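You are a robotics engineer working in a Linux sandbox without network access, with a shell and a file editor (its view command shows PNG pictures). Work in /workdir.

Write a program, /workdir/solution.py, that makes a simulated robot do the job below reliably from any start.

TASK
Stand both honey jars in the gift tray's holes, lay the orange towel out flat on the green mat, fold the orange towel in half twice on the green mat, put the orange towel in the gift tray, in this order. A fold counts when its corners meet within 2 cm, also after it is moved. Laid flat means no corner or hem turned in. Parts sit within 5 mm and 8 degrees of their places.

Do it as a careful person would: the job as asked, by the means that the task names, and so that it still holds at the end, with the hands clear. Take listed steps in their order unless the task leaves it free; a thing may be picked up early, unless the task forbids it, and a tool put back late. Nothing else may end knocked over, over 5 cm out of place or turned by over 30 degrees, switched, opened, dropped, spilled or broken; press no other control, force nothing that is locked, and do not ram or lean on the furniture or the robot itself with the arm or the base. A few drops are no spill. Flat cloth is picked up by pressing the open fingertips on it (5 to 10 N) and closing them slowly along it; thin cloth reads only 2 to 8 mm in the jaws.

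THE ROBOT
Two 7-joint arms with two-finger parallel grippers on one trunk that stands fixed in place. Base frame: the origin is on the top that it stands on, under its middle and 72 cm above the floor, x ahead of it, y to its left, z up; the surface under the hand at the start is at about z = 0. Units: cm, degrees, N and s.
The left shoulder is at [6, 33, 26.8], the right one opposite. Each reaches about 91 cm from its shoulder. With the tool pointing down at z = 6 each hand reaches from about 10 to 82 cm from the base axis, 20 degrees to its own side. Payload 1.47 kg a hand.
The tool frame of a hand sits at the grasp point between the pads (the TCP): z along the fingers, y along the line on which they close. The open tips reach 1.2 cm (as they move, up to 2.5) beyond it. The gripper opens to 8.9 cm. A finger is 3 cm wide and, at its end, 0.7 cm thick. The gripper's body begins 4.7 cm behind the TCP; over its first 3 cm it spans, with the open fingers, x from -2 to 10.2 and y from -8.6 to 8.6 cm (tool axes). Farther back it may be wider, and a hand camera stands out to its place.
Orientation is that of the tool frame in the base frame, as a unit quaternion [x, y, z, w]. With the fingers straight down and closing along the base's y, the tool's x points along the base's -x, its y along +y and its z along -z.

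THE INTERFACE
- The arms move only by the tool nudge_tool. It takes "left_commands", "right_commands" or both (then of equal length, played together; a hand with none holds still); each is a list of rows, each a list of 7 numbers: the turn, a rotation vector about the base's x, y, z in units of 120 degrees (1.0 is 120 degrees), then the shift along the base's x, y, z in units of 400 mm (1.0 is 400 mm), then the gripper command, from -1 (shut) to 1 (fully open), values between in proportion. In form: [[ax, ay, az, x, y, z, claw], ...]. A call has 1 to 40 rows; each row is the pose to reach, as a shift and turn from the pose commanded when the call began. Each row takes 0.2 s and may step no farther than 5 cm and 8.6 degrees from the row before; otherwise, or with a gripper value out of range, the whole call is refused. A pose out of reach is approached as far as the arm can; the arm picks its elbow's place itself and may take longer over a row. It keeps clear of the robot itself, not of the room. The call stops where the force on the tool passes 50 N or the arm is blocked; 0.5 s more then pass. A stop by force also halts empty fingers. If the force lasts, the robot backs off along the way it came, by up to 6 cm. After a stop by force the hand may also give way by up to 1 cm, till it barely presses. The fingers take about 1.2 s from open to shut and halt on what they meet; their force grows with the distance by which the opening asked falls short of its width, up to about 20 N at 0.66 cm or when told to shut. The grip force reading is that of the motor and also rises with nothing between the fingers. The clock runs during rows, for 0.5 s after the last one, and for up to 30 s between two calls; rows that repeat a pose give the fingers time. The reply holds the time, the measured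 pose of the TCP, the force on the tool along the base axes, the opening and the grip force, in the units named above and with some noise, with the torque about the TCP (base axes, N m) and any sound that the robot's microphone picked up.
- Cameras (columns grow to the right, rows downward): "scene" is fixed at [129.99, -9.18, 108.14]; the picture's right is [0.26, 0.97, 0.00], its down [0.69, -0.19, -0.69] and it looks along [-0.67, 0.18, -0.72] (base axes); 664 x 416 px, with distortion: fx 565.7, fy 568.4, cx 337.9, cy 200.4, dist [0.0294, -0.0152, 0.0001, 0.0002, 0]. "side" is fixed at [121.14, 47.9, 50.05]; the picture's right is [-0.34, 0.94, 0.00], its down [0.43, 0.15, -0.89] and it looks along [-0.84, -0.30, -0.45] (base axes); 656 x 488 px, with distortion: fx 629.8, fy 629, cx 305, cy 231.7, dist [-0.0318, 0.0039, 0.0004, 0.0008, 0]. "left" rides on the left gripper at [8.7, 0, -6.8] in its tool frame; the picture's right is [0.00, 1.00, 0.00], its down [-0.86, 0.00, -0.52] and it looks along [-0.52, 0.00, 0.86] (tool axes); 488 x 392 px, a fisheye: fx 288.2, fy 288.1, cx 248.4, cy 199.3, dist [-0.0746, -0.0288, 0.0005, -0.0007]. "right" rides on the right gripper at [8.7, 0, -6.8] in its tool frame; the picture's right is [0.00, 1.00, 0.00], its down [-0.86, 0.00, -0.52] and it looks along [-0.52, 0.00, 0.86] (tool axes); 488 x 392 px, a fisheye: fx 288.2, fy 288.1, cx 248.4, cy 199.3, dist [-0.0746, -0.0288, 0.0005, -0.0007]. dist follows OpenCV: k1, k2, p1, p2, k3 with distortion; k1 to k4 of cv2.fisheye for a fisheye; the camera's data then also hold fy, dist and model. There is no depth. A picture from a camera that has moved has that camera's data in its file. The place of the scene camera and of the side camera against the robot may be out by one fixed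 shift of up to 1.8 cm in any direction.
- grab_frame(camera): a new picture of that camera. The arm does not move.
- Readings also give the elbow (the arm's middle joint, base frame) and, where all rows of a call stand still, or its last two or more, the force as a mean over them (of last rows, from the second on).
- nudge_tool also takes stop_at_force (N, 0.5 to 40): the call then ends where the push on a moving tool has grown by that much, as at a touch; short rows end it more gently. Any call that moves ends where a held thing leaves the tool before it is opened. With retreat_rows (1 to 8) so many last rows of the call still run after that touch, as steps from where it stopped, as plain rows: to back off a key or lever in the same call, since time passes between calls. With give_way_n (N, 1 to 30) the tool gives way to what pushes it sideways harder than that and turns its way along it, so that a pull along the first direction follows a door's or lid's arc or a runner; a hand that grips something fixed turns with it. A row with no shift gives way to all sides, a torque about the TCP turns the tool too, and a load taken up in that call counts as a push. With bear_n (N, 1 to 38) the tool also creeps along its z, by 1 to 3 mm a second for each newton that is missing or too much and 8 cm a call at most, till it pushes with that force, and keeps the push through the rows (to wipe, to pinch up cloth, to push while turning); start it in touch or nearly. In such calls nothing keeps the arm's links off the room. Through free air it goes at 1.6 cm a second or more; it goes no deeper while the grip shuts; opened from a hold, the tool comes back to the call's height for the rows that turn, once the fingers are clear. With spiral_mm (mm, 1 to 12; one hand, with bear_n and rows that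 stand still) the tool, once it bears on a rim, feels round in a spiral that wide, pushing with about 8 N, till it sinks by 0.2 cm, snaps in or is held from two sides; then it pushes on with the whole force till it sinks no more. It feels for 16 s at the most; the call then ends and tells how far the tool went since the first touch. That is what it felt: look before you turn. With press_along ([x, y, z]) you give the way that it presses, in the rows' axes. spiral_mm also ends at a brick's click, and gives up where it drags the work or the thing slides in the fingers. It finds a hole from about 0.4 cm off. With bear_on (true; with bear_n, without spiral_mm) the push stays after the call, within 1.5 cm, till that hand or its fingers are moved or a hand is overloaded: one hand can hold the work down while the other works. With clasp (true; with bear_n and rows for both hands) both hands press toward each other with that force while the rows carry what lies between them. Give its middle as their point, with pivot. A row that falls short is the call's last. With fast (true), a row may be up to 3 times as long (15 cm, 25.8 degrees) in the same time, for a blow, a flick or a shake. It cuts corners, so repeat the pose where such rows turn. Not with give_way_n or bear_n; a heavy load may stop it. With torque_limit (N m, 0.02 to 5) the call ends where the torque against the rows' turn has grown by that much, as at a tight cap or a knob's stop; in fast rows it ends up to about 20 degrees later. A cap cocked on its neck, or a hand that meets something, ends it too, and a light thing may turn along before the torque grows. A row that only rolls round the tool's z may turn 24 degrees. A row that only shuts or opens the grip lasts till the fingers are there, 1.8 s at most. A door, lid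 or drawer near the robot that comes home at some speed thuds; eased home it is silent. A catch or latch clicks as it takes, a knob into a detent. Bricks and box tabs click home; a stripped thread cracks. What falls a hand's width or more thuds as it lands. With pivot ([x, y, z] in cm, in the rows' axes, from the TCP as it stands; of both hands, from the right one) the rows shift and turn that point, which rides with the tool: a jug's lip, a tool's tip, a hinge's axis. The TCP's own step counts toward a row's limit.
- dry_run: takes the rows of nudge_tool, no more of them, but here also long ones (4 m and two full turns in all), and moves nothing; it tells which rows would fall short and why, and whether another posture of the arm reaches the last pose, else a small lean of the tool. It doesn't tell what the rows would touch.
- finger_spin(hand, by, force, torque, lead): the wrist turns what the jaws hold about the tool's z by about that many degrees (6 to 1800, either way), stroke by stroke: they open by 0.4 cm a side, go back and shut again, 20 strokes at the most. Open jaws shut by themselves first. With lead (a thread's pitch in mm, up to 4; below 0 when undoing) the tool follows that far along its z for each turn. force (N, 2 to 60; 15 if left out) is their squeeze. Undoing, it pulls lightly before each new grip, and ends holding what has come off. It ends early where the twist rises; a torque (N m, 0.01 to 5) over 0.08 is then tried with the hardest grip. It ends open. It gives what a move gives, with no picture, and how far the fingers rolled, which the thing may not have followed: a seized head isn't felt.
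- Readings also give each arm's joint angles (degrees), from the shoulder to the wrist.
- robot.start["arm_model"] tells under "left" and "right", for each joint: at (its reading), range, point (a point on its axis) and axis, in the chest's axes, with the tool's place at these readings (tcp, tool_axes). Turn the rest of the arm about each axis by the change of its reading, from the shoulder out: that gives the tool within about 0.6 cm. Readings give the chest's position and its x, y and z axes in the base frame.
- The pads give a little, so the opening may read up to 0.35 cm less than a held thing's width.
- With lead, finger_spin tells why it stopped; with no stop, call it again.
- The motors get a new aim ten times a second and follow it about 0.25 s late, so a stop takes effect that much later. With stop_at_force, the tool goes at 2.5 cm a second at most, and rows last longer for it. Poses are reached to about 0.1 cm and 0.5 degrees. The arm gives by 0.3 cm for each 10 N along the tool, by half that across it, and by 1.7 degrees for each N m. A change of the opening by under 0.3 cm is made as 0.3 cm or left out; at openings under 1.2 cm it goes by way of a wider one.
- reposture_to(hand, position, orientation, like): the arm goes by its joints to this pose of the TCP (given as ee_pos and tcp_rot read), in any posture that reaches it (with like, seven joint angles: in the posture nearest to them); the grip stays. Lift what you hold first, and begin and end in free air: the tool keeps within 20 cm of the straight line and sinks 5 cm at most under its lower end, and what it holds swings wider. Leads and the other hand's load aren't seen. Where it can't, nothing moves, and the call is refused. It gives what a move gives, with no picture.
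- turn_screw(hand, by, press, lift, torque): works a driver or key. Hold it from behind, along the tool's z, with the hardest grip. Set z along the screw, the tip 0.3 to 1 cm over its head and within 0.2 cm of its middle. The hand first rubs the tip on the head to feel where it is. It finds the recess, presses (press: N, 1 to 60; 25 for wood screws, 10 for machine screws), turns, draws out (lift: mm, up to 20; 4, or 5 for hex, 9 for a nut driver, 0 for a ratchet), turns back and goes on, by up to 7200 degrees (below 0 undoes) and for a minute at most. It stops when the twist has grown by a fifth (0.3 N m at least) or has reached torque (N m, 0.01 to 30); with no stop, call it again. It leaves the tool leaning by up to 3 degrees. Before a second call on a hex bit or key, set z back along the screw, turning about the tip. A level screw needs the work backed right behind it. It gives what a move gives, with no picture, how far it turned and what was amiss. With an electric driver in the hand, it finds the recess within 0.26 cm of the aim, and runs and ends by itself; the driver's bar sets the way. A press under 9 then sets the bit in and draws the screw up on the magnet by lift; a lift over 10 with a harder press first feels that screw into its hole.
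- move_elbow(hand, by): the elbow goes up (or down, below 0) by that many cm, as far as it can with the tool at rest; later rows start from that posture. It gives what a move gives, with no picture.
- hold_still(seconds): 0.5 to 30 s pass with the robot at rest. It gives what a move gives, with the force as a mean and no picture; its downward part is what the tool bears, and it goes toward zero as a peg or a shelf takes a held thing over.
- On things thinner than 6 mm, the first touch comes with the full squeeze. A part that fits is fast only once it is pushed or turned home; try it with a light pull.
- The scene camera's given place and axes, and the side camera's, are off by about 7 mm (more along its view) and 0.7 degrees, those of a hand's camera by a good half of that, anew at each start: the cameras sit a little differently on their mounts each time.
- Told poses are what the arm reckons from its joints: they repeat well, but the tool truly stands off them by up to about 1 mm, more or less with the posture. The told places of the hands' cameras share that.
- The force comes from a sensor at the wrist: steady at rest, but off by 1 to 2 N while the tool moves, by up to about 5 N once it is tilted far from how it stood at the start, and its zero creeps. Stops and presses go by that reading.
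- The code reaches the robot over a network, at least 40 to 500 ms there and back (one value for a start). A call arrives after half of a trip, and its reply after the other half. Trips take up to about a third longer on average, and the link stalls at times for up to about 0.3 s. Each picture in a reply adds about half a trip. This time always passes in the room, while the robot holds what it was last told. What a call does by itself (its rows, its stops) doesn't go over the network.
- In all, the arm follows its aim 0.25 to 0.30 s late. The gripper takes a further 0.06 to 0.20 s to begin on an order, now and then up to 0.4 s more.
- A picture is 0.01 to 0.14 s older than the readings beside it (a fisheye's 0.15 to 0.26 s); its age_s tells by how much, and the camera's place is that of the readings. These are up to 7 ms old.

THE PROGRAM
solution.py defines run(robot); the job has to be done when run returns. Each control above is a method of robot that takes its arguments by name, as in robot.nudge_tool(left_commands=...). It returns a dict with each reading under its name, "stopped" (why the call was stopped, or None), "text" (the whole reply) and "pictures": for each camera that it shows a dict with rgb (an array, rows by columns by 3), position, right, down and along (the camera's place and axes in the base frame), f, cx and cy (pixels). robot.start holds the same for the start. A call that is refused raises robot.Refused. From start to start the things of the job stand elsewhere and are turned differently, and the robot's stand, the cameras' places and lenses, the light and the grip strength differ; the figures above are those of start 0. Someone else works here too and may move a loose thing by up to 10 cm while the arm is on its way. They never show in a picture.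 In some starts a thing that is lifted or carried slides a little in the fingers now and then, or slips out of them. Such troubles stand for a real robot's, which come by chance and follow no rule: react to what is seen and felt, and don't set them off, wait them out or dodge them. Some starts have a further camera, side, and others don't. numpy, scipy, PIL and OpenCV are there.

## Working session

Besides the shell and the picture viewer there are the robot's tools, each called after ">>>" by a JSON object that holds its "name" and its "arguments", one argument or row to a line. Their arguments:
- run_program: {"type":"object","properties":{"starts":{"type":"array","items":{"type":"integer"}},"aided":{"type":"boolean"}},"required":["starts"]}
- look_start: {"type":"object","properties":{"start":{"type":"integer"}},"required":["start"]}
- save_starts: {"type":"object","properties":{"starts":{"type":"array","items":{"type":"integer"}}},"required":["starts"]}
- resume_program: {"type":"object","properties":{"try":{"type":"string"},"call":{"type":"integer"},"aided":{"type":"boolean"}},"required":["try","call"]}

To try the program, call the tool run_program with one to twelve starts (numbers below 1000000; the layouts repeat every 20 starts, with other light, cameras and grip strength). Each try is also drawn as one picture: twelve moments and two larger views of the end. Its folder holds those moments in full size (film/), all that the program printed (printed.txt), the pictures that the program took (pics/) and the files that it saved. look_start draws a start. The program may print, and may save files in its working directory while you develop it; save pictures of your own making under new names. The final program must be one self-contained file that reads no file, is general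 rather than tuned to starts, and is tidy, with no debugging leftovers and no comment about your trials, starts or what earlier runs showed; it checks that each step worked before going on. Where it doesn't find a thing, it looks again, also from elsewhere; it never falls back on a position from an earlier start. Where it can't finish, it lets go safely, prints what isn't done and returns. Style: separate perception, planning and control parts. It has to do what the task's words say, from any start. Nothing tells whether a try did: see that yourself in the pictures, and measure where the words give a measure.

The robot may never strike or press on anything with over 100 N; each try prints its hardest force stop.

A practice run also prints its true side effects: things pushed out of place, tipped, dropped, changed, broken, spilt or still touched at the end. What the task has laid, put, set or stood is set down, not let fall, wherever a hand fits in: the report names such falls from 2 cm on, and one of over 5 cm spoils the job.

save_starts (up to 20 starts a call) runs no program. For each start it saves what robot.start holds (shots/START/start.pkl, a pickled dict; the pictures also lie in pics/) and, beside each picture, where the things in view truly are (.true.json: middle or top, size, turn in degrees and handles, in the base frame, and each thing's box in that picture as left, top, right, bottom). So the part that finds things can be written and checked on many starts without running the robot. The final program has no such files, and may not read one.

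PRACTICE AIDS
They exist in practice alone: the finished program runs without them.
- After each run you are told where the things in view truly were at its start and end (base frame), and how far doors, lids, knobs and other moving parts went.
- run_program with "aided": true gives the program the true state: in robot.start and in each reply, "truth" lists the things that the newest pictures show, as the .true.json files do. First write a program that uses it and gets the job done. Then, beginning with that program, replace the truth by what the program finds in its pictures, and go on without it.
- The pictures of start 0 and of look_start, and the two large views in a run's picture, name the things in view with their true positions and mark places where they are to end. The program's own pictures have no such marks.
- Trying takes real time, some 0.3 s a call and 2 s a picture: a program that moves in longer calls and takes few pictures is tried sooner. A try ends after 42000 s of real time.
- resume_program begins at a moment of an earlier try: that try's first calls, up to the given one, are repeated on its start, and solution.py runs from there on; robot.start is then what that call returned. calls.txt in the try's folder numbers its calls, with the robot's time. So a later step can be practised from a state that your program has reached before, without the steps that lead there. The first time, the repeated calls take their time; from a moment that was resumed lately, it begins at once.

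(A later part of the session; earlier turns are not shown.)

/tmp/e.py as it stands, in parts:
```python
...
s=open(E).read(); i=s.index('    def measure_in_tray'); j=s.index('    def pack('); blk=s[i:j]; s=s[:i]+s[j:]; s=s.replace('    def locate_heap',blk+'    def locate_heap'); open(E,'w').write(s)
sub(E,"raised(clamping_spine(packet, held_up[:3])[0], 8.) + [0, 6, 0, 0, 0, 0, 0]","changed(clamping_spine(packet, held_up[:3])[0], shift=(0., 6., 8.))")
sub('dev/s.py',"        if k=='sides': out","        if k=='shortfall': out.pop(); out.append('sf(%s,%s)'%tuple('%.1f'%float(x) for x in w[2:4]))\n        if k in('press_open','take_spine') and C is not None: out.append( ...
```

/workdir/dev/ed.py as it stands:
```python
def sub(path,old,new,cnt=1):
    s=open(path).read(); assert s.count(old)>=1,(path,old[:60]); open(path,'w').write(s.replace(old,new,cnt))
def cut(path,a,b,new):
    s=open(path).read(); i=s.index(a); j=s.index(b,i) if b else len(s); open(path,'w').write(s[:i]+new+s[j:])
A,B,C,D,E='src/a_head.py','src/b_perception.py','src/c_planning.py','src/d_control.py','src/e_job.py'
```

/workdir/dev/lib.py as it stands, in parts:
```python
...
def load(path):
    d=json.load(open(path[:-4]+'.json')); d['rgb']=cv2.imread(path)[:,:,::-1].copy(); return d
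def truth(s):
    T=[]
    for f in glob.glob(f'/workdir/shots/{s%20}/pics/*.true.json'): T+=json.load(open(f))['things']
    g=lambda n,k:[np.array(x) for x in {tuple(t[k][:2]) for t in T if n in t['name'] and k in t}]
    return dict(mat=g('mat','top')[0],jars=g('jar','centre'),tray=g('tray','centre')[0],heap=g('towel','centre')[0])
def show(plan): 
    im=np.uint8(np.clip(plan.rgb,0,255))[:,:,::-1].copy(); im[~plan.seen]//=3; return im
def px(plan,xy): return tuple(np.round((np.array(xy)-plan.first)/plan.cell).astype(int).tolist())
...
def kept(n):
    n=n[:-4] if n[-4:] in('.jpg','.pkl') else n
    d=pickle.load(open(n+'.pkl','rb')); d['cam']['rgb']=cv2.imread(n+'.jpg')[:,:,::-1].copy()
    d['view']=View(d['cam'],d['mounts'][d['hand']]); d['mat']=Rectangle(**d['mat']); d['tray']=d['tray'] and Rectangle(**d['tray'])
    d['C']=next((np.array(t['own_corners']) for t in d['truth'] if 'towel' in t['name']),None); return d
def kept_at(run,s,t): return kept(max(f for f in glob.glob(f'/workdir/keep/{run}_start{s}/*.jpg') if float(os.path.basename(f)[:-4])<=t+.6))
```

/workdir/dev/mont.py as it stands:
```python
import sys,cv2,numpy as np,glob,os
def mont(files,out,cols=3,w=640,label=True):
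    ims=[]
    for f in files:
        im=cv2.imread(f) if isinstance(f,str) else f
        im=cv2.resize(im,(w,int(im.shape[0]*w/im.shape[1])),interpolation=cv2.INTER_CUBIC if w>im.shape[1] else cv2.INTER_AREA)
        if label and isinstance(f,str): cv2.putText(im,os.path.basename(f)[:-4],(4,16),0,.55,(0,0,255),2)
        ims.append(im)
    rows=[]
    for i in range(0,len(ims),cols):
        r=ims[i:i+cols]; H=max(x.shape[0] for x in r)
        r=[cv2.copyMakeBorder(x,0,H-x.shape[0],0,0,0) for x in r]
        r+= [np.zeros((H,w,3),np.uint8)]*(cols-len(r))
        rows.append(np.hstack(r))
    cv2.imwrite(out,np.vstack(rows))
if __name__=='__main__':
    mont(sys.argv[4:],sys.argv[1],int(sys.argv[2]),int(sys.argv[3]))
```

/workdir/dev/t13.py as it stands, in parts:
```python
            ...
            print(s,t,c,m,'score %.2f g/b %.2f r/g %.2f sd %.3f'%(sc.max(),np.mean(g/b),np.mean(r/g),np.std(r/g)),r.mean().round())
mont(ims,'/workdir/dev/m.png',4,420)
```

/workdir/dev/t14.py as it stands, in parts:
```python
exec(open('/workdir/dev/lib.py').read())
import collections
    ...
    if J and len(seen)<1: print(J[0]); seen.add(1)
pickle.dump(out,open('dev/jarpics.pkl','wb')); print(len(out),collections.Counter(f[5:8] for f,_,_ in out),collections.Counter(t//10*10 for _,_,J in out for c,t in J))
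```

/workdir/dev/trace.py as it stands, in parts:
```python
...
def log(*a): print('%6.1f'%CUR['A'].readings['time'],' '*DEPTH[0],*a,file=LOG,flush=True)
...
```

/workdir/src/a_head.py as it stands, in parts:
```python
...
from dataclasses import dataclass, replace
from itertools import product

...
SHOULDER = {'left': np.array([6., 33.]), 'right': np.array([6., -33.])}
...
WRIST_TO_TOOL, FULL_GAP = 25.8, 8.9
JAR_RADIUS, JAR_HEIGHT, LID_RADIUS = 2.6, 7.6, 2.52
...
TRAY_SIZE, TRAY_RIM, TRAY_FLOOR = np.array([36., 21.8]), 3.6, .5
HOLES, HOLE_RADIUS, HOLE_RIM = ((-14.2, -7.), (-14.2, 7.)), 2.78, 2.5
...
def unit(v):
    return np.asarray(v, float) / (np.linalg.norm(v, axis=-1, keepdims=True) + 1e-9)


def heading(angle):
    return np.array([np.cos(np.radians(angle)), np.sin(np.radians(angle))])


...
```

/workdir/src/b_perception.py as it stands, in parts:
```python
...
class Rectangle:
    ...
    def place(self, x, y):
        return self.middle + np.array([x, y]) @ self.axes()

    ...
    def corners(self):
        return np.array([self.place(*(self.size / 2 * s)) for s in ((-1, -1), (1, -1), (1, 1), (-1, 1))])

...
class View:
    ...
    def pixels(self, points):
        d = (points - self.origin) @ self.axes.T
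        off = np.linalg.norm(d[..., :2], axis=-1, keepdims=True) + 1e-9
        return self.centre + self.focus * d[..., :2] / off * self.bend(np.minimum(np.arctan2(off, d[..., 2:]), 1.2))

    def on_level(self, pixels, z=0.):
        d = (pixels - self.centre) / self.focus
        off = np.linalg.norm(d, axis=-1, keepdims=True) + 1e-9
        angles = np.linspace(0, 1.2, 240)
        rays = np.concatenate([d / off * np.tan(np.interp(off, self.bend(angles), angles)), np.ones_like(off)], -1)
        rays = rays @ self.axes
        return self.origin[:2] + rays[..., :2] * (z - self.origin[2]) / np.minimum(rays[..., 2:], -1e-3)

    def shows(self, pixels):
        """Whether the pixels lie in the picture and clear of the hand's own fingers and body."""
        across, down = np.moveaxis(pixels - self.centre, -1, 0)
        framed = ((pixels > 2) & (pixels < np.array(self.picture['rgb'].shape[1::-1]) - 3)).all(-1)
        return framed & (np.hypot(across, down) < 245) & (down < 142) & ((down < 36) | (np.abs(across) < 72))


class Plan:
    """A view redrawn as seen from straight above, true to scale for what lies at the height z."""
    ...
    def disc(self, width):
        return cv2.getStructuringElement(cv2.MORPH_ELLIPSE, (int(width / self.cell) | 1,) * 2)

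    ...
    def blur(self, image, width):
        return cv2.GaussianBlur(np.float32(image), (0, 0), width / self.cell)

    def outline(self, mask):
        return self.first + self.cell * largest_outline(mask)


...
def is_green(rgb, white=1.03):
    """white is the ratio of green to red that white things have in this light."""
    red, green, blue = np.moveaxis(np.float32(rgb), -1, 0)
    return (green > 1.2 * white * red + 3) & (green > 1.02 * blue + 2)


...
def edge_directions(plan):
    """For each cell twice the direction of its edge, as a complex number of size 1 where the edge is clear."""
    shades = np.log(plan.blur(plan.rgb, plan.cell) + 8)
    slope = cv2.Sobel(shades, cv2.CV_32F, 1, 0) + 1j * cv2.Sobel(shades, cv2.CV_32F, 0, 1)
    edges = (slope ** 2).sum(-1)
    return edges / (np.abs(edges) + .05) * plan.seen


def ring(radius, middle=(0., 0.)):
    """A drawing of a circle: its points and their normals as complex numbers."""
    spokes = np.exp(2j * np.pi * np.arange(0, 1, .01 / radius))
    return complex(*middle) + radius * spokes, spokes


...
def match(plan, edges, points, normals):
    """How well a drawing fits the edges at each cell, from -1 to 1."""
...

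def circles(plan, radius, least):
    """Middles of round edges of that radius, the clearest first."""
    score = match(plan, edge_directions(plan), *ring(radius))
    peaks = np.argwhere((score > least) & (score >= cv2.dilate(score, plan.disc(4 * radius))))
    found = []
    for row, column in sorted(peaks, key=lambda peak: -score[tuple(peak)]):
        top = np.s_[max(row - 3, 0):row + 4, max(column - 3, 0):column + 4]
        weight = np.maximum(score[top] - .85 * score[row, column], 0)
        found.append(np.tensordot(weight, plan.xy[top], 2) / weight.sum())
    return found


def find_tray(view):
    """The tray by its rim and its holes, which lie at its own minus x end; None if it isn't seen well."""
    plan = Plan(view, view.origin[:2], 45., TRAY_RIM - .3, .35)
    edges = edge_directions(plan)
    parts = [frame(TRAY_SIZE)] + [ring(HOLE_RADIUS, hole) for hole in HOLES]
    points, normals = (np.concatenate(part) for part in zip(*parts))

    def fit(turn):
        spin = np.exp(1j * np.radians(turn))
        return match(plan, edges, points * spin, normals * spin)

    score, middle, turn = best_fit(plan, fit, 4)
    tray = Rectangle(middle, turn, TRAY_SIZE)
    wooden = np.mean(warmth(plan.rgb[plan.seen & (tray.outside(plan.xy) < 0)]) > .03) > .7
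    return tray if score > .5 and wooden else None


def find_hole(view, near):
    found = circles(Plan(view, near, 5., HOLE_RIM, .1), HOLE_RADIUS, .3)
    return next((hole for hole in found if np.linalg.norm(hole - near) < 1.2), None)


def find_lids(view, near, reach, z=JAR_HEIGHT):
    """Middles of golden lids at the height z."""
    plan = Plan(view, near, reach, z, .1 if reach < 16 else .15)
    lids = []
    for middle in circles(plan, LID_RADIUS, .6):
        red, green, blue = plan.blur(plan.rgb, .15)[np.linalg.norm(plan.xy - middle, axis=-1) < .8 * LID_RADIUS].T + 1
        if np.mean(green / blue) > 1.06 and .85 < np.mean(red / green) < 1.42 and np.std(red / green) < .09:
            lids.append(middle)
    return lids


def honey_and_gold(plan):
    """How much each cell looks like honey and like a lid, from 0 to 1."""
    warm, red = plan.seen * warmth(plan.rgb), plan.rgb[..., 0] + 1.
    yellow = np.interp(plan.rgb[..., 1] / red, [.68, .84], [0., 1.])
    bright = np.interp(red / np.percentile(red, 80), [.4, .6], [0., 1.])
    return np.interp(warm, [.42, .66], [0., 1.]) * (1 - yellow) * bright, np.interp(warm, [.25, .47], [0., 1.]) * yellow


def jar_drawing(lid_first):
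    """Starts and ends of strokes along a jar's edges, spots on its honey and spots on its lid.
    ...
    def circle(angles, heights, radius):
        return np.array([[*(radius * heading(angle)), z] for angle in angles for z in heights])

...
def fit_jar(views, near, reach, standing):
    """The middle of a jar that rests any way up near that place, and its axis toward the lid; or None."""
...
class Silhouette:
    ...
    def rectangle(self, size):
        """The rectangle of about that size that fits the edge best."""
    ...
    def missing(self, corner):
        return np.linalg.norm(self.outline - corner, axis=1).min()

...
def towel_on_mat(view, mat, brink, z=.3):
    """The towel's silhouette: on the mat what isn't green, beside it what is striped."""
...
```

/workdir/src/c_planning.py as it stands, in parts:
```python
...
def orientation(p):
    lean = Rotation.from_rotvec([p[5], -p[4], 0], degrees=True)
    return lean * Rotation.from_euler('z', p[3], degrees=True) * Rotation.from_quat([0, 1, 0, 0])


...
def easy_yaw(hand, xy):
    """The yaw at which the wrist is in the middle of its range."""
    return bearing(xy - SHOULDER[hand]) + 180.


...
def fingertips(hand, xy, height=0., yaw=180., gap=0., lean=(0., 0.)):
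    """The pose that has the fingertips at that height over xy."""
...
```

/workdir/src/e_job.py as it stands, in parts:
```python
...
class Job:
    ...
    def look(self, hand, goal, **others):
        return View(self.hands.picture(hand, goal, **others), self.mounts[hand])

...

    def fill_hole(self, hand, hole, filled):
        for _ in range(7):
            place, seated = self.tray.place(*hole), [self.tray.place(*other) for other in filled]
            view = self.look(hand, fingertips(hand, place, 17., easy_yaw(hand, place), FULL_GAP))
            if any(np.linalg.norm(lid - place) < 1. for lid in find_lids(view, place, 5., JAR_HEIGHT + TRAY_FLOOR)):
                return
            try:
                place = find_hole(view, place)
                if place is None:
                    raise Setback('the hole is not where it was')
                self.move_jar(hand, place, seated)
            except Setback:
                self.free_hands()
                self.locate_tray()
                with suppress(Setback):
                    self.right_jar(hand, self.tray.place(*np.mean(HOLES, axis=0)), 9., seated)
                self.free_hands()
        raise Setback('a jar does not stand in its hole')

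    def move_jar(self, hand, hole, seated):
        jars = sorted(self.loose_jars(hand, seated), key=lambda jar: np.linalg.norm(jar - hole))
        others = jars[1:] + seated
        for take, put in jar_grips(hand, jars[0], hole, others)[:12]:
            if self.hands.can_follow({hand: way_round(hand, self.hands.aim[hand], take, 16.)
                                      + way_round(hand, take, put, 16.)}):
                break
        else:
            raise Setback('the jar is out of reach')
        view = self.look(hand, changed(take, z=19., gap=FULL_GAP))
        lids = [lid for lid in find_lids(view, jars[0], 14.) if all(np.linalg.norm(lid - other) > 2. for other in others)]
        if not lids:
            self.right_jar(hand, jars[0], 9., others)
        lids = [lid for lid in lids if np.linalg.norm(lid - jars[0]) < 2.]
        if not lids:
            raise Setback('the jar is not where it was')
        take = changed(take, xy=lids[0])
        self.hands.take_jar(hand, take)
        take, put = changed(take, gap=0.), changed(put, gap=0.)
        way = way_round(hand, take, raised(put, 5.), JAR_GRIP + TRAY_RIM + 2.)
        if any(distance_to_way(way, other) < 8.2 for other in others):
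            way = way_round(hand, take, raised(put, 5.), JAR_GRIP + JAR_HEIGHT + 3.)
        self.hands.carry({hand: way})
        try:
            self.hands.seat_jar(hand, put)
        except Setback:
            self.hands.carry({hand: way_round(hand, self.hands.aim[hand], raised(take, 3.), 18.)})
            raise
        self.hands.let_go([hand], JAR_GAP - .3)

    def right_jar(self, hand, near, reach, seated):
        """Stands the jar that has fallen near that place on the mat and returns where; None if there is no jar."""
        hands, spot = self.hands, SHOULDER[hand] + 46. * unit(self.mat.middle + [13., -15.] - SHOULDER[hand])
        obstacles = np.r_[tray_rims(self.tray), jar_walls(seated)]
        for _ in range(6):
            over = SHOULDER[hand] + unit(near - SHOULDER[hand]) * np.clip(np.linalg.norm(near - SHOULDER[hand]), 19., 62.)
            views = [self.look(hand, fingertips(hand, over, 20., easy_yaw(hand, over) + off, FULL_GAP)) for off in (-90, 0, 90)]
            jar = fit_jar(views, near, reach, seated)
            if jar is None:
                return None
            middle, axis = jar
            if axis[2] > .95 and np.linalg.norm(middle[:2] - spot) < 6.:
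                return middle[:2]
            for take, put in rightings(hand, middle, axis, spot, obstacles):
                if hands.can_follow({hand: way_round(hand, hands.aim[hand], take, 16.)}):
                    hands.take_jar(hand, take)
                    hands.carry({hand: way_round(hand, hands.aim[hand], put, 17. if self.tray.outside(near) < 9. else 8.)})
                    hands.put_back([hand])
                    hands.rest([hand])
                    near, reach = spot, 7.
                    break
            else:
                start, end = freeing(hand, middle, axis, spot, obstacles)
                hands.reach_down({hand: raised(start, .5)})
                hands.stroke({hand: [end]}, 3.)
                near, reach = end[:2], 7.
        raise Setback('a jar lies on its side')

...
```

```bash
cd /workdir && cat > dev/t15.py <<'EOF'
exec(open('/workdir/dev/lib.py').read())
P=pickle.load(open('dev/jarpics.pkl','rb')); rows=[]; miss=[]
for f,zc,J in P:
    d=kept(f); v=d['view']; p=Plan(v,v.origin[:2],27.,7.85,.15); E=edge_directions(p)
    S=np.array([match(p,E,*ring(r)) for r in (2.38,2.52,2.66)]); sc=S.max(0)
    peaks=np.argwhere((sc>.3)&(sc>=cv2.dilate(sc,p.disc(7))))
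    true=[(v.on_level(v.pixels(np.array(c)+[0,0,3.8]),7.85),t,c) for c,t in J]
    g=is_green(p.rgb)&p.seen; mat=np.median(p.rgb[g],0) if g.sum()>200 else np.full(3,np.nan)
    B=p.blur(p.rgb,.15); got=set()
    for pk in map(tuple,peaks):
        m=p.xy[pk]; lab=-1
        for i,(q,t,c) in enumerate(true):
            if np.linalg.norm(q-m)<1.1 and t<6: lab=0; got.add(i)
            elif np.linalg.norm(q-m)<4 and lab<0: lab=max(t,6)
        rr=np.linalg.norm(p.xy-m,axis=-1); r,g_,b=B[rr<2.].T+1
        rows.append((f,*m,lab,zc,*S[(slice(None),)+pk],np.median(g_/b),np.median(r/g_),np.std(r/g_),np.median(r),np.abs(E[rr<2.]).mean(),mat[0]/mat[1],mat[1]/mat[2],np.percentile(g_/b,90)))
    for i,(q,t,c) in enumerate(true):
        rim=np.array([[*(c[:2]+2.6*heading(a)),c[2]+3.8] for a in range(0,360,30)])
        if t<6 and i not in got and v.shows(v.pixels(rim)).all() and np.abs(q-v.origin[:2]).max()<24: miss.append((f,c,zc))
pickle.dump((rows,miss),open('dev/lids.pkl','wb')); print(len(rows),len(miss),miss[:10])
EOF
time python3 dev/t15.py; cat > dev/t16.py <<'EOF'
import pickle,numpy as np
np.set_printoptions(precision=2,suppress=True,linewidth=200)
rows,miss=pickle.load(open('dev/lids.pkl','rb')); F=[r[0] for r in rows]; A=np.array([r[1:] for r in rows],float)
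names='x y lab zc s0 s1 s2 gb rg sd r tex matrg matgb gb90'.split(); c={n:A[:,i] for i,n in enumerate(names)}; c['s']=A[:,4:7].max(1); globals().update(c)
for t,m in (('true',lab==0),('none',lab<0),('near',lab==6),('tilted',(lab>6)&(lab<170)),('upside',lab>=170)):
    print(t,m.sum(),*['%s%s'%(n,np.nanpercentile(c[n][m],[1,10,50,90,99])) for n in ('s1','s','gb','gb90','rg','sd','tex')],sep='\n   ' if t=='true' else ' ')
EOF
python3 dev/t16.py
```

```text
7012 6 [('keep/070_start2/0170.8.jpg', [33.3, 32.6, 7.4], np.float64(24.85)), ('keep/070_start2/0188.0.jpg', [33.3, 32.6, 7.4], np.float64(24.85)), ('keep/070_start2/0204.9.jpg', [33.3, 32.6, 7.4], np.float64(24.83)), ('keep/070_start2/0222.1.jpg', [33.3, 32.6, 7.4], np.float64(24.78)), ('keep/070_start2/0239.1.jpg', [33.3, 32.6, 7.4], np.float64(24.81)), ('keep/070_start2/0256.5.jpg', [33.3, 32.6, 7.4], np.float64(24.86))]
true
   848
   s1[0.37 0.61 0.84 0.95 0.97]
   s[0.45 0.68 0.89 0.96 0.97]
   gb[1.17 1.38 2.33 4.13 5.79]
   gb90[1.32 1.75 2.73 4.7  6.53]
   rg[1.   1.08 1.19 1.28 1.33]
   sd[0.   0.01 0.02 0.05 0.08]
   tex[0.18 0.32 0.62 0.78 0.84]
none 5770 s1[0.24 0.28 0.33 0.58 0.79] s[0.3  0.31 0.36 0.63 0.82] gb[1.   1.09 1.31 2.23 6.24] gb90[ 1.    1.13  1.41  5.09 19.69] rg[0.32 0.54 1.11 1.4  1.59] sd[0.   0.01 0.03 0.18 0.36] tex[0.07 0.17 0.47 0.86 0.95]
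near 48 s1[0.22 0.29 0.42 0.5  0.64] s[0.31 0.34 0.48 0.54 0.72] gb[ 1.67  1.87  2.34  9.22 11.95] gb90[ 2.35  2.45  8.98 19.93 25.03] rg[1.03 1.06 1.19 1.36 1.45] sd[0.02 0.04 0.13 0.2  0.23] tex[0.26 0.47 0.84 0.9  0.94]
tilted 328 s1[0.28 0.34 0.52 0.67 0.74] s[0.31 0.38 0.56 0.69 0.77] gb[ 1.02  1.34  3.88  7.57 14.2 ] gb90[ 1.02  3.13  7.78 14.84 30.98] rg[0.52 1.08 1.44 1.53 1.56] sd[0.   0.04 0.12 0.2  0.46] tex[0.02 0.61 0.9  0.94 0.96]
upside 18 s1[0.32 0.58 0.85 0.91 0.94] s[0.36 0.64 0.88 0.94 0.96] gb[1.21 2.45 5.14 7.65 9.13] gb90[ 1.88  2.86  5.86  8.46 10.6 ] rg[1.13 1.43 1.49 1.52 1.53] sd[0.01 0.01 0.02 0.06 0.1 ] tex[0.29 0.4  0.56 0.67 0.75]
real	1m32.810s
user	1m28.218s
sys	0m3.849s
```

```bash
cd /workdir && cat > dev/t17.py <<'EOF'
exec(open('/workdir/dev/lib.py').read())
rows,miss=pickle.load(open('dev/lids.pkl','rb')); F=[r[0] for r in rows]; A=np.array([r[1:] for r in rows],float)
names='x y lab zc s0 s1 s2 gb rg sd r tex matrg matgb gb90'.split(); c={n:A[:,i] for i,n in enumerate(names)}; c['s']=A[:,4:7].max(1); globals().update(c)
old=(s1>.6)&(gb>1.06)&(rg>.85)&(rg<1.42)&(sd<.09)
gold=np.log(gb)-1.5*np.log(rg)
print(np.percentile(gold[lab==0],[0,1,3,10,50]))
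new=(s>np.interp(gold,[.2,.5],[.65,.42]))&(gb90>1.28)&(rg>.95)&(rg<1.38)&(sd<.085)&(gold>.08)
for n,m in(('old',old),('new',new)): print(n,'true',m[lab==0].mean(),'false',(m&(lab<0)).sum(),(m&(lab==6)).sum(),'tilted',(m&(lab>6)).sum())
ims=[]
for m in (new&(lab!=0),~new&(lab==0)):
    I=np.flatnonzero(m); I=I[np.linspace(0,len(I)-1,20).astype(int)]
    for i in I:
        d=kept(F[i]); im=show(Plan(d['view'],A[i,:2],7.,7.85,.09)); cv2.circle(im,(78,78),28,(255,0,255),1)
        cv2.putText(im,'%d s%.2f g%.2f %.2f'%(lab[i],s[i],gold[i],rg[i]),(2,12),0,.42,(255,0,0),1); ims.append(im)
mont(ims,'dev/m.png',10,156)
EOF
python3 dev/t17.py
```

```text
[0.02 0.05 0.09 0.18 0.57]
old true 0.8997641509433962 false 238 1 tilted 10
new true 0.9622641509433962 false 72 2 tilted 15
```

View /workdir/dev/m.png

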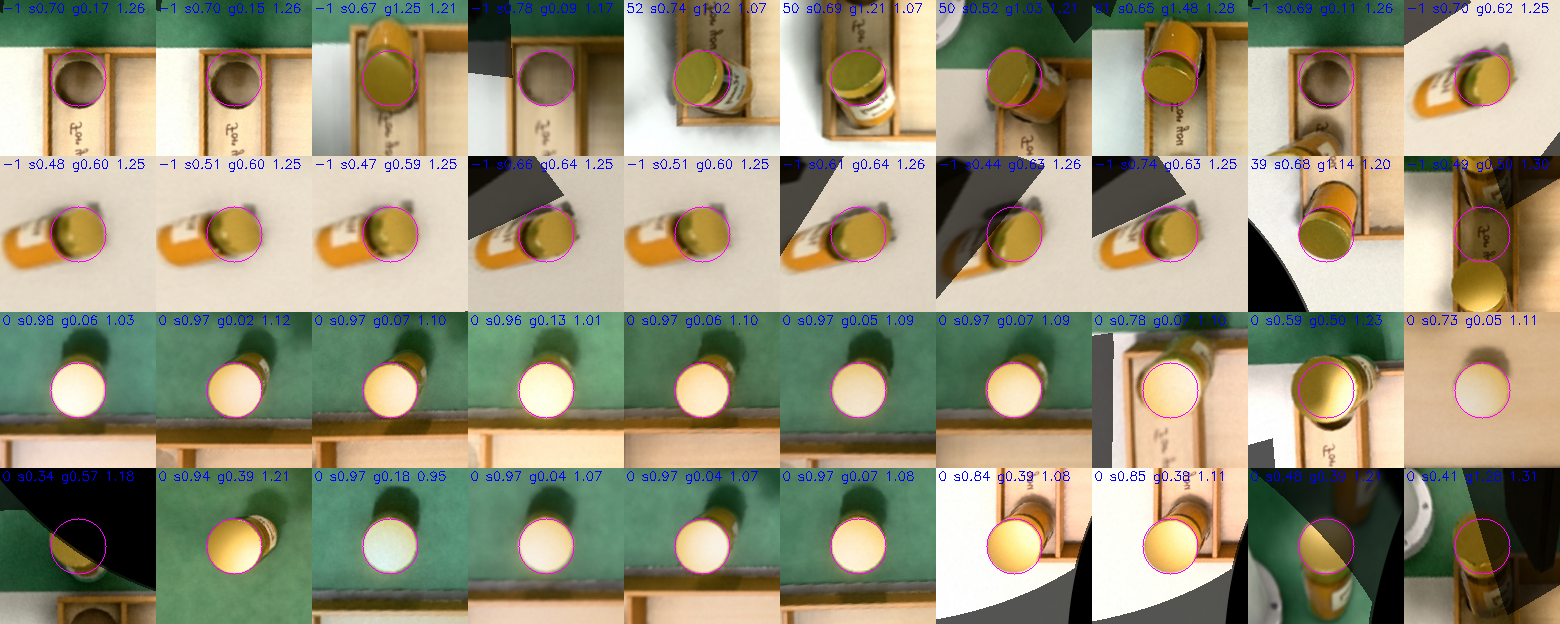

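```bash
cd /workdir && cat > /tmp/e.py <<'EOF'
exec(open('dev/ed.py').read())
cut(B,'def circles','def find_tray','''def circles(plan, radius, least):
    """Middles of round edges of about that radius and how clear they are, the clearest first."""
    edges = edge_directions(plan)
    score = np.max([match(plan, edges, *ring(radius + more)) for more in (-.12, 0., .12)], axis=0)
    peaks = np.argwhere((score > least) & (score >= cv2.dilate(score, plan.disc(4 * radius))))
    found = []
    for row, column in sorted(peaks, key=lambda peak: -score[tuple(peak)]):
        top = np.s_[max(row - 3, 0):row + 4, max(column - 3, 0):column + 4]
        weight = np.maximum(score[top] - .85 * score[row, column], 0)
        found.append((np.tensordot(weight, plan.xy[top], 2) / weight.sum(), score[row, column]))
    return found


''')
cut(B,'def find_hole','def honey_and_gold','''def find_hole(view, near):
    found = circles(Plan(view, near, 5., HOLE_RIM, .1), HOLE_RADIUS, .45)
    return next((hole for hole, _ in found if np.linalg.norm(hole - near) < 1.2), None)


def find_lids(view, near, reach, z=JAR_HEIGHT):
    """Middles of golden lids at the height z. One that is pale with glare has to be the clearer in outline."""
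    plan = Plan(view, near, reach, z, .1 if reach < 16 else .15)
    lids = []
    for middle, clarity in circles(plan, LID_RADIUS, .42):
        red, green, blue = plan.blur(plan.rgb, .15)[np.linalg.norm(plan.xy - middle, axis=-1) < .8 * LID_RADIUS].T + 1
        yellowness, redness = np.median(green / blue), np.median(red / green)
        if (yellowness > 1.08 and .85 < redness < 1.38 and np.std(red / green) < .11
                and clarity > np.interp(yellowness / redness ** 1.5, [1., 1.2, 1.65], [.78, .66, .42])):
            lids.append(middle)
    return lids


def find_standing_jars(views, near, reach):
    """Where two of the views agree that a lid is at the height of a standing jar's."""
    lids = [lid for view in views for lid in find_lids(view, near, reach + 3., JAR_HEIGHT + TRAY_FLOOR / 2)]
    return [(a + b) / 2 for a, b in combinations(lids, 2) if np.linalg.norm(a - b) < .8]


''')
sub(A,'import product','import combinations, product')
EOF
python3 /tmp/e.py; cat > dev/t18.py <<'EOF'
exec(open('/workdir/dev/lib.py').read())
P=pickle.load(open('dev/jarpics.pkl','rb')); emp=[];full=[]; lid=[]; fl=[]
for f,zc,J in P:
    d=kept(f); v=d['view']; a=d['aim']['left']; tip=(a[:3]+orientation(a).apply([0,0,1.2]))[:2]
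    for h in HOLES:
        h=d['tray'].place(*h)
        if zc<31 and np.linalg.norm(tip-h)<1.5:
            s=next((s for m,s in circles(Plan(v,h,5.,HOLE_RIM,.1),HOLE_RADIUS,.2) if np.linalg.norm(m-h)<1.2),0)
            dd=min([np.linalg.norm(h-c[:2]) for c,t in J]+[9]); L=any(np.linalg.norm(l-h)<1.1 for l in find_lids(v,h,5.,8.1))
            (full if dd<3 else emp).append(s); (lid if any(np.linalg.norm(h-c[:2])<1.2 and t<6 for c,t in J) else fl).append(L)
print('empty',len(emp),np.sort(emp)[:12],'full',len(full),np.sort(full)[-8:],'lid',np.sum(lid),len(lid),'false',np.sum(fl),len(fl))
i=0
while i<len(P)-2:
    D=[kept(p[0]) for p in P[i:i+3]]; y=[d['aim']['left'][3] for d in D]
    if np.allclose(np.diff(y),90,atol=4):
        a=D[1]['aim']['left'][:2]; S=find_standing_jars([d['view'] for d in D],a,9.)
        T=[(t,sum(np.linalg.norm(s-c[:2])<4.5 for s in S)) for c,t in P[i+1][2] if np.linalg.norm(a-c[:2])<10]
        print('%s:%d'%(','.join('%d/%d'%t for t in T),len(S)),end=' '); i+=3
    else: i+=1
EOF
python3 dev/t18.py
```

```text
empty 136 [0.66 0.68 0.69 0.7  0.71 0.72 0.72 0.73 0.73 0.73 0.73 0.73] full 89 [0.64 0.64 0.65 0.65 0.66 0.67 0.67 0.68] lid 80 80 false 0 145
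52/0:0 52/0:0 0/3:3 :0 180/0:0 90/0,61/0:0 90/0,61/0:0 90/0,61/0:0 :0 90/0:0 0/3:3 :0 180/0:0 0/3:3 58/0,50/0:0 58/0,50/0:0 50/0:0 50/0:0 90/0:0 50/0:0 90/0:0 90/0:0 90/0:0 0/3:3 0/3,61/0:3 0/3:3 50/0,0/0:0 0/3:3 0/3,0/0:3 0/3:3 0/3:3 45/0:0 0/3:3 45/0:0 0/3:3 0/3:3 0/3:3 0/3:3 0/3:3 0/3:3 0/3:3 0/3:3 0/3:3 0/3:3 0/3:3 0/3:3 0/3:3 0/3:3 :0 39/0:0 0/3:3 90/0:0 90/0:0 0/3:3 0/3:3 90/0:0 0/3:3 90/0:0 0/3:3 90/0:0 0/3:3 0/3:3 43/1:1 0/3:3 90/0:0 0/3:3 :0 0/3:3 2/3:3 90/0:0 0/3:3 0/3:3 0/3:3 0/3:3 :0 :0 :0 90/0:0 0/3:3 :0 
```

```bash
cd /workdir && cat > dev/zc2.py <<'EOF'
"""zc2.py RUN start:time ... : the four corners of the flat sheet, enlarged"""
exec(open('/workdir/dev/lib.py').read())
ims=[]
for a in sys.argv[2:]:
    s,t=a.split(':'); d=kept_at(sys.argv[1],s,float(t)); S=towel_on_mat(d['view'],d['mat'],d['brink']); R=S.rectangle(np.array([31.5,43]))
    for c in R.corners():
        p=Plan(d['view'],c+1.5*unit(R.middle-c),4.5,.3,.05); im=show(p); q=min(d['C'],key=lambda q:np.linalg.norm(q[:2]-c))
        cv2.polylines(im,[np.array([px(p,c) for c in R.corners()])],True,(255,0,255),1); cv2.circle(im,px(p,q[:2]),3,(255,0,0),-1)
        cv2.putText(im,'%s z%.1f m%.1f'%(a,q[2],S.missing(c)),(2,12),0,.45,(0,0,255),1); ims.append(im)
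mont(ims,'/workdir/dev/m.png',8,180)
EOF
python3 dev/zc2.py 100 103:285 103:321 100:399 100:435 102:346 102:388 109:578 109:652 104:337 117:634
```

```text
(no output)
```

View /workdir/dev/m.png

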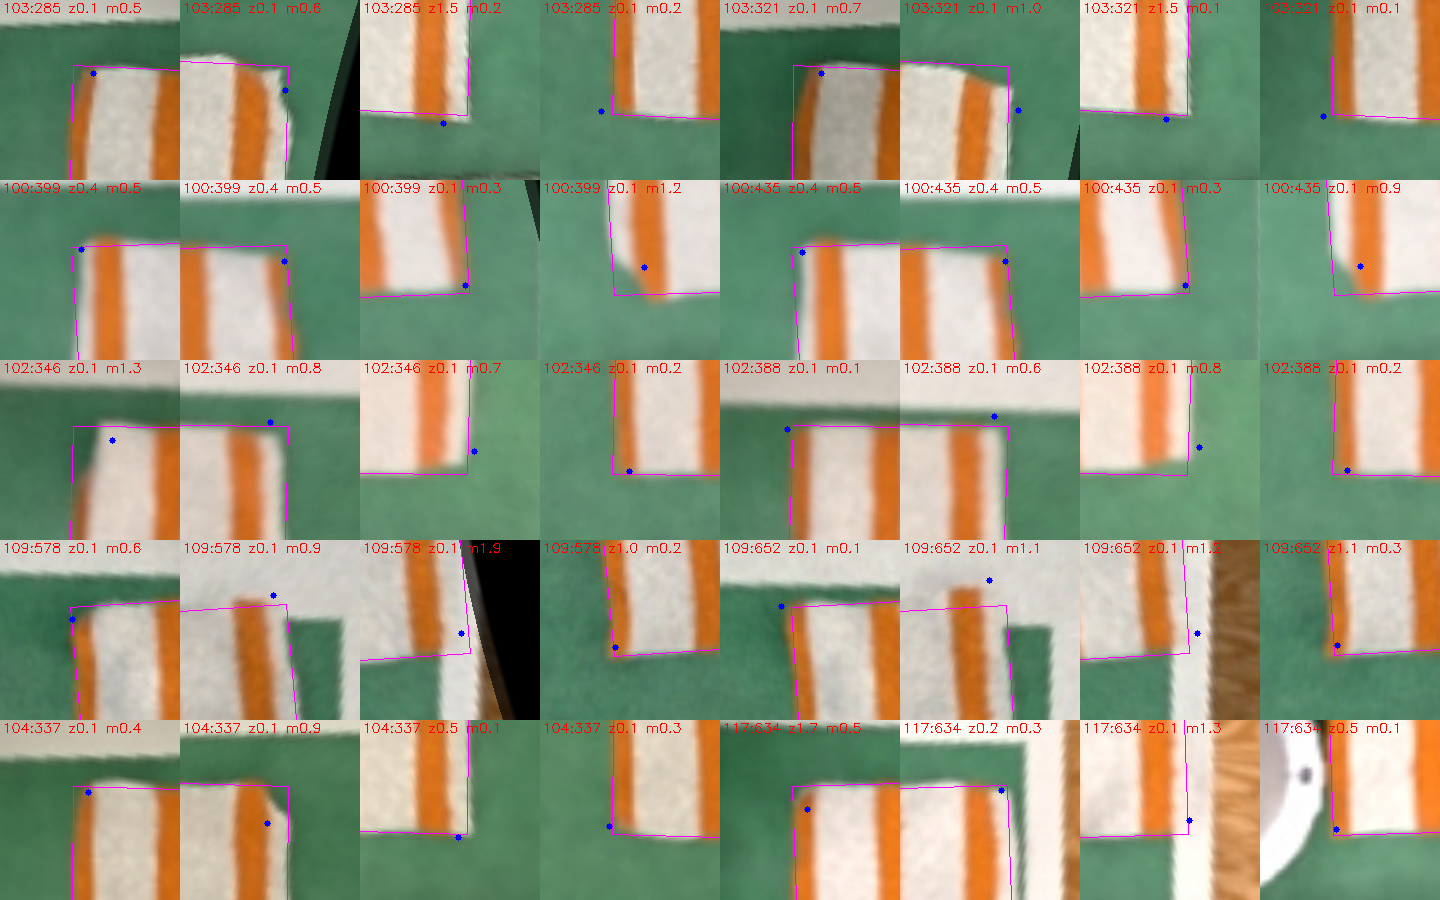

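```bash
cd /workdir && cat > /tmp/e.py <<'EOF'
exec(open('dev/ed.py').read())
sub(B,'HOLE_RADIUS, .45)','HOLE_RADIUS, .52)')
cut(B,'def find_standing_jars','def honey_and_gold','''def find_standing_jars(views, near, reach):
    """Where all the views agree that a lid is at the height of a standing jar's."""
    lids = (find_lids(view, near, reach + 3., JAR_HEIGHT + TRAY_FLOOR / 2) for view in views)
    return [np.mean(same, axis=0) for same in product(*lids) if np.ptp(same, axis=0).max() < .9]


''')
sub(A,'import combinations, product','import product')
cut(E,'    def fill_hole','            try:\n                place = find_hole','''    def look_closely(self, hand, xy, height, off=0.):
        return self.look(hand, fingertips(hand, xy, height, easy_yaw(hand, xy) + off, FULL_GAP))

    def fill_hole(self, hand, hole, filled):
        for count in range(7):
            place, seated = self.tray.place(*hole), [self.tray.place(*other) for other in filled]
            for off in (-60., 60., 0.) if count else (0.,):
                view = self.look_closely(hand, place, 17., off)
                if any(np.linalg.norm(lid - place) < 1.1 for lid in find_lids(view, place, 5., JAR_HEIGHT + TRAY_FLOOR)):
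                    return
''')
cut(E,'            views = [self.look(hand, fingertips(hand, over, 20.','            for take, put in rightings','''            views = [self.look_closely(hand, over, 20., off) for off in (-90., 0., 90.)]
            for jar in find_standing_jars(views, near, reach):
                if all(np.linalg.norm(jar - other) > 3. for other in seated):
                    return jar
            jar = fit_jar(views, near, reach, seated)
            if jar is None:
                return None
            middle, axis = jar
''')
sub(E,"key=lambda jar: np.linalg.norm(jar - hole))","key=lambda jar: min(\n            np.linalg.norm(jar - hole), 2 * np.linalg.norm(jar - self.open_spot(hand))))")
sub(E,"        hands, spot = self.hands, SHOULDER[hand] + 46. * unit(self.mat.middle + [13., -15.] - SHOULDER[hand])","        hands, spot = self.hands, self.open_spot(hand)")
sub(E,"    def right_jar(","""    def open_spot(self, hand):
        return SHOULDER[hand] + 46. * unit(self.mat.middle + [13., -15.] - SHOULDER[hand])

    def right_jar(""")
EOF
python3 /tmp/e.py
cat > dev/f1.py <<'EOF'
"""f1.py RUN... : flat sheet truth against fit, and what the first fold made of it"""
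import sys,glob,json,numpy as np
np.set_printoptions(precision=1,suppress=True,linewidth=200)
for run in sys.argv[1:]:
  for f in sorted(glob.glob(f'/workdir/runs/{run}_start*/data.jsonl')):
    R=[json.loads(l) for l in open(f)]
    for i,r in enumerate(R):
        if r['tag']!='spread': continue
        C=np.array(r['C']); m=C.mean(0); o=[np.argmax((C-m)[:,:2]@s) for s in ((-1,-1),(1,-1),(1,1),(-1,1))]; c=C[o]
        an=lambda v:np.degrees(np.arctan2(v[1],v[0]))
        g=next((q for q in R[i:] if q['tag']=='lift'),None); n=next((q for q in R[i:] if q['tag']=='rect'),None)
        if not n or np.prod(n['size'])>1000: continue
        F=np.array(n['C'])[o]
        print(f.split('start')[1][:3],'fit turn/skew',np.array(r['R'])[[2,5]],'short',np.array([an(c[1]-c[0]),an(c[2]-c[3])]),'long',np.array([an(c[3]-c[0]),an(c[2]-c[1])])-90,
          'tip-mid',np.array(g['tips']['left'][:2])-(c[0]+c[3])[:2]/2,np.array(g['tips']['right'][:2])-(c[1]+c[2])[:2]/2,'L-R near',F[3]-F[0],'far',F[2]-F[1],np.array(n['R'][2:]))
EOF
python3 dev/f1.py 073 100
```

```text
61/ fit turn/skew [ 2.2 -1.4] short [2.6 3.5] long [2.2 1.6] tip-mid [1.1 0.1] [-0.9 -0.2] L-R near [-0.3 -0.9  0.3] far [-0.1 -0.9  0.1] [-0.5 21.8 32.3  0.1]
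69/ fit turn/skew [ 2.  -1.3] short [2.6 1.5] long [1.1 1.2] tip-mid [1.3 0.1] [-0.9  0.1] L-R near [ 0.  -1.2  0.1] far [-0.6 -0.7  0.5] [ 0.1 21.4 32.1 -0.3]
71/ fit turn/skew [ 1.3 -1.2] short [1.5 1.8] long [0.  0.1] tip-mid [1.3 0.1] [-1.3  0.1] L-R near [-0.4 -1.  -0.1] far [ 0.1 -0.8  0.2] [ 0.3 21.5 32.   0.1]
73/ fit turn/skew [ 1.9 -1. ] short [2.1 1.7] long [1.2 0. ] tip-mid [1.4 0. ] [-0.9  0.2] L-R near [-0.3 -0.8 -0.1] far [-0.1 -1.1 -0.2] [ 0.1 21.4 31.8  0. ]
100 fit turn/skew [-1.8 -1.8] short [-0.7  0.2] long [-4.8 -3.6] tip-mid [0.7 0.4] [-1.1 -0. ] L-R near [-0.8 -2.  -0.7] far [ 0.3 -0.9  0. ] [ 0.8 21.4 32.  -0. ]
102 fit turn/skew [0.7 1.1] short [-0.6 -1.5] long [0.4 0.1] tip-mid [ 1.2 -0.1] [-1.2  1.1] L-R near [ 0.3 -1.1 -0.7] far [-1.9 -1.2 -0.6] [ 1.2 21.6 32.   0.5]
103 fit turn/skew [ 2.5 -2.1] short [6.  2.8] long [2.9 2.6] tip-mid [ 0.9 -0.2] [-1.  -1.2] L-R near [-0.4  1.5 -0.3] far [3.9 1.7 0.5] [-0.2 22.1 31.9  0.5]
104 fit turn/skew [ 1.3 -1.2] short [4.4 2.4] long [ 1.3 -0.7] tip-mid [ 1.2 -0.1] [-0.5 -0.9] L-R near [-0.3 -1.1  0.1] far [ 0.7 -1.9  0.6] [-1.2 21.8 32.4  0.5]
109 fit turn/skew [-3.1 -0.3] short [-5.4 -4. ] long [-4.3 -5.1] tip-mid [1.6 0.1] [-1.   1.3] L-R near [ 0.1 -2.4  0.1] far [-2.8 -3.3 -1.8] [ 3.2 22.1 32.6 -0.8]
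113 fit turn/skew [ 1.7 -0.8] short [0.9 1.7] long [1.2 0.7] tip-mid [1.1 0.2] [-1.1  0.6] L-R near [-0.3 -0.9  0.5] far [-0.6 -0.5  0.3] [ 0.3 21.6 31.9  0.2]
117 fit turn/skew [-1.2 -0.5] short [-3. -2.] long [-1.  -2.2] tip-mid [ 1.  -0.7] [-1.2  0.4] L-R near [ 0.4 -0.6  0.9] far [ 0.1 -0.3  0. ] [ 0.5 21.8 32.   0.4]
119 fit turn/skew [ 1.  -0.5] short [0.6 1.3] long [ 1.2 -0.1] tip-mid [1.2 0.1] [-1.1  0.3] L-R near [ 0.  -0.5  0.2] far [ 0.2 -0.6  0.3] [-0.1 21.4 31.6  0.4]
```

```bash
cd /workdir && cat > dev/t19.py <<'EOF'
exec(open('/workdir/dev/lib.py').read())
for k in sorted(glob.glob('keep/073_*')+glob.glob('keep/100_*')):
    d=kept(sorted(glob.glob(k+'/*.jpg'))[0]); s=int(k.split('start')[1]); m=d['mat']
    print(s,m.middle-truth(s)['mat'],'%.2f'%m.turn,m.size,'%.1f'%(d['brink']-truth(s)['mat'][0]),d['mounts']['left'],d['mounts']['right'],d['cam']['rgb'].shape[:2],'%.0f'%d['cam']['f'],np.round(d['cam']['dist'],3)[:2])
EOF
python3 dev/t19.py; ls runs/100_start103/pics | head -30 | tr '\n' ' '
```

```text
60 [ 0.03 -0.06] 0.13 [45.75 50.77] 24.9 [-0.14  0.35  1.12 -0.28  0.35  0.38] [-0.13  0.29  0.86  0.74  0.11  0.1 ] (392, 488) 288 [-0.07 -0.03]
61 [-0.04  0.15] -0.91 [46.46 51.5 ] 25.1 [-0.15  0.13 -0.36  0.07 -0.42 -1.2 ] [-0.64  0.23 -0.66 -0.01  0.25 -1.02] (392, 488) 288 [-0.07 -0.03]
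62 [-0.04  0.03] 0.04 [46.33 51.38] 25.1 [-0.    0.17 -0.47  0.33 -0.4  -0.08] [-0.13  0.15 -0.   -0.03 -0.06  0.44] (392, 488) 288 [-0.07 -0.03]
63 [ 0.18 -0.01] -1.68 [46.05 51.14] 25.2 [ 0.36  0.14 -0.33 -0.42 -0.08 -1.75] [ 0.56 -0.16  0.02  0.    0.22 -1.77] (392, 488) 288 [-0.07 -0.03]
64 [-0.1  -0.07] -0.35 [45.66 50.68] 24.7 [ 0.27 -0.06 -0.03 -0.21 -0.02 -0.17] [ 0.49 -0.13 -0.53 -0.26  0.4   0.16] (392, 488) 288 [-0.07 -0.03]
67 [-0.04 -0.09] 0.33 [45.83 50.85] 24.7 [ 0.16 -0.07 -0.14  0.24  0.2   0.04] [ 0.62  0.24 -1.04 -0.35  0.13  0.16] (392, 488) 288 [-0.07 -0.03]
69 [0.09 0.04] -0.44 [45.87 50.85] 25.0 [ 0.39  0.29  0.53 -0.08 -0.04 -0.51] [-0.34  0.32  0.1   0.33 -0.11 -0.48] (392, 488) 288 [-0.07 -0.03]
71 [-0.    0.04] 0.20 [46.04 51.1 ] 24.9 [-0.26 -0.03 -0.99 -0.16  0.53  0.11] [-0.32  0.37 -0.01  0.28  0.33  0.32] (392, 488) 288 [-0.07 -0.03]
73 [0.09 0.01] 0.11 [45.86 50.91] 24.9 [ 0.35  0.46 -0.31 -0.08  0.2  -0.01] [ 0.38 -0.04  0.04  0.24 -0.03  0.13] (392, 488) 288 [-0.07 -0.03]
76 [ 0.01 -0.01] 0.24 [45.84 50.82] 24.9 [-0.24  0.42 -0.07  0.06 -0.24 -0.1 ] [ 0.16 -0.02  0.06 -0.21 -0.29  0.15] (392, 488) 288 [-0.07 -0.03]
100 [ 0.12 -0.01] -0.04 [45.76 50.76] 24.9 [ 0.34  0.09 -0.67 -0.06  0.48  0.49] [ 0.44  0.44 -0.29  0.28  0.49 -0.03] (392, 488) 288 [-0.07 -0.03]
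101 [-0.09 -0.07] 1.08 [45.14 50.07] 24.3 [ 0.24  0.43  0.39 -0.16  0.55  0.88] [ 0.03 -0.07  1.37 -0.08 -0.25  0.87] (392, 488) 288 [-0.07 -0.03]
102 [-0.16 -0.09] 1.14 [45.95 50.95] 24.8 [ 0.09  0.26 -0.11  0.16 -0.11  1.07] [ 0.35  0.3  -0.13 -0.47 -0.34  1.33] (392, 488) 288 [-0.07 -0.03]
103 [0.06 0.02] -1.57 [46.35 51.42] 25.2 [ 0.05  0.73  1.06  0.19  0.34 -1.99] [-0.11  0.83 -0.35 -0.45  0.19 -1.41] (392, 488) 288 [-0.07 -0.03]
104 [0.09 0.03] -0.89 [46.49 51.56] 25.3 [-0.13  0.06 -0.74  0.26 -0.08 -0.81] [ 0.28 -0.03 -0.29 -0.14  0.65 -0.35] (392, 488) 288 [-0.07 -0.03]
107 [ 0.54 -0.35] -0.13 [44.23 49.09] 24.5 [0.19 0.37 1.52 0.04 0.45 0.05] [-0.25  0.3   1.98  0.3  -0.48  0.12] (392, 488) 288 [-0.07 -0.03]
109 [ 0.07 -0.02] 0.82 [46.17 51.2 ] 25.1 [-0.23  0.13 -0.04  0.61 -0.52  0.66] [ 0.11  0.29 -0.32 -0.05 -0.38  1.11] (392, 488) 288 [-0.07 -0.03]
111 [ 0.03 -0.34] 0.24 [45.   49.49] 24.5 [ 0.3   0.3   0.55 -0.21  0.66  0.76] [-0.7  -0.25  0.3  -0.24 -0.87  0.06] (392, 488) 288 [-0.07 -0.03]
113 [0.  0.1] 0.11 [45.91 50.93] 24.9 [ 0.24  0.25 -0.13 -0.21  0.2   0.05] [-0.11 -0.5   0.1  -0.23  0.05 -0.1 ] (392, 488) 288 [-0.07 -0.03]
116 [0.05 0.18] -0.02 [46.05 51.13] 25.0 [ 0.4  -0.13 -0.4   0.49 -0.6   0.12] [ 0.28  0.16 -0.04 -0.29  0.07 -0.03] (392, 488) 288 [-0.07 -0.03]
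117 [-0.08 -0.14] 0.49 [46.34 51.36] 25.0 [ 0.12  0.22 -0.64  0.13  0.06  0.6 ] [ 0.11  0.09 -0.37 -0.09  0.3   0.32] (392, 488) 288 [-0.07 -0.03]
119 [ 0.13 -0.01] -0.06 [45.48 50.41] 24.7 [ 0.09  0.16  0.06 -0.02  0.14 -0.06] [-0.    0.09 -0.42  0.41 -0.02  0.09] (392, 488) 288 [-0.07 -0.03]
000_left.json 000_left.png 000_right.json 000_right.png 000_scene.json 000_scene.png 000_side.json 000_side.png 005_left.json 005_left.png 008_left.json 008_left.png 011_left.json 011_left.png 014_left.json 014_left.png 017_right.json 017_right.png 019_right.json 019_right.png 022_left.json 022_left.png 024_left.json 024_left.png 027_left.json 027_left.png 030_left.json 030_left.png 042_left.json 042_left.png 
```

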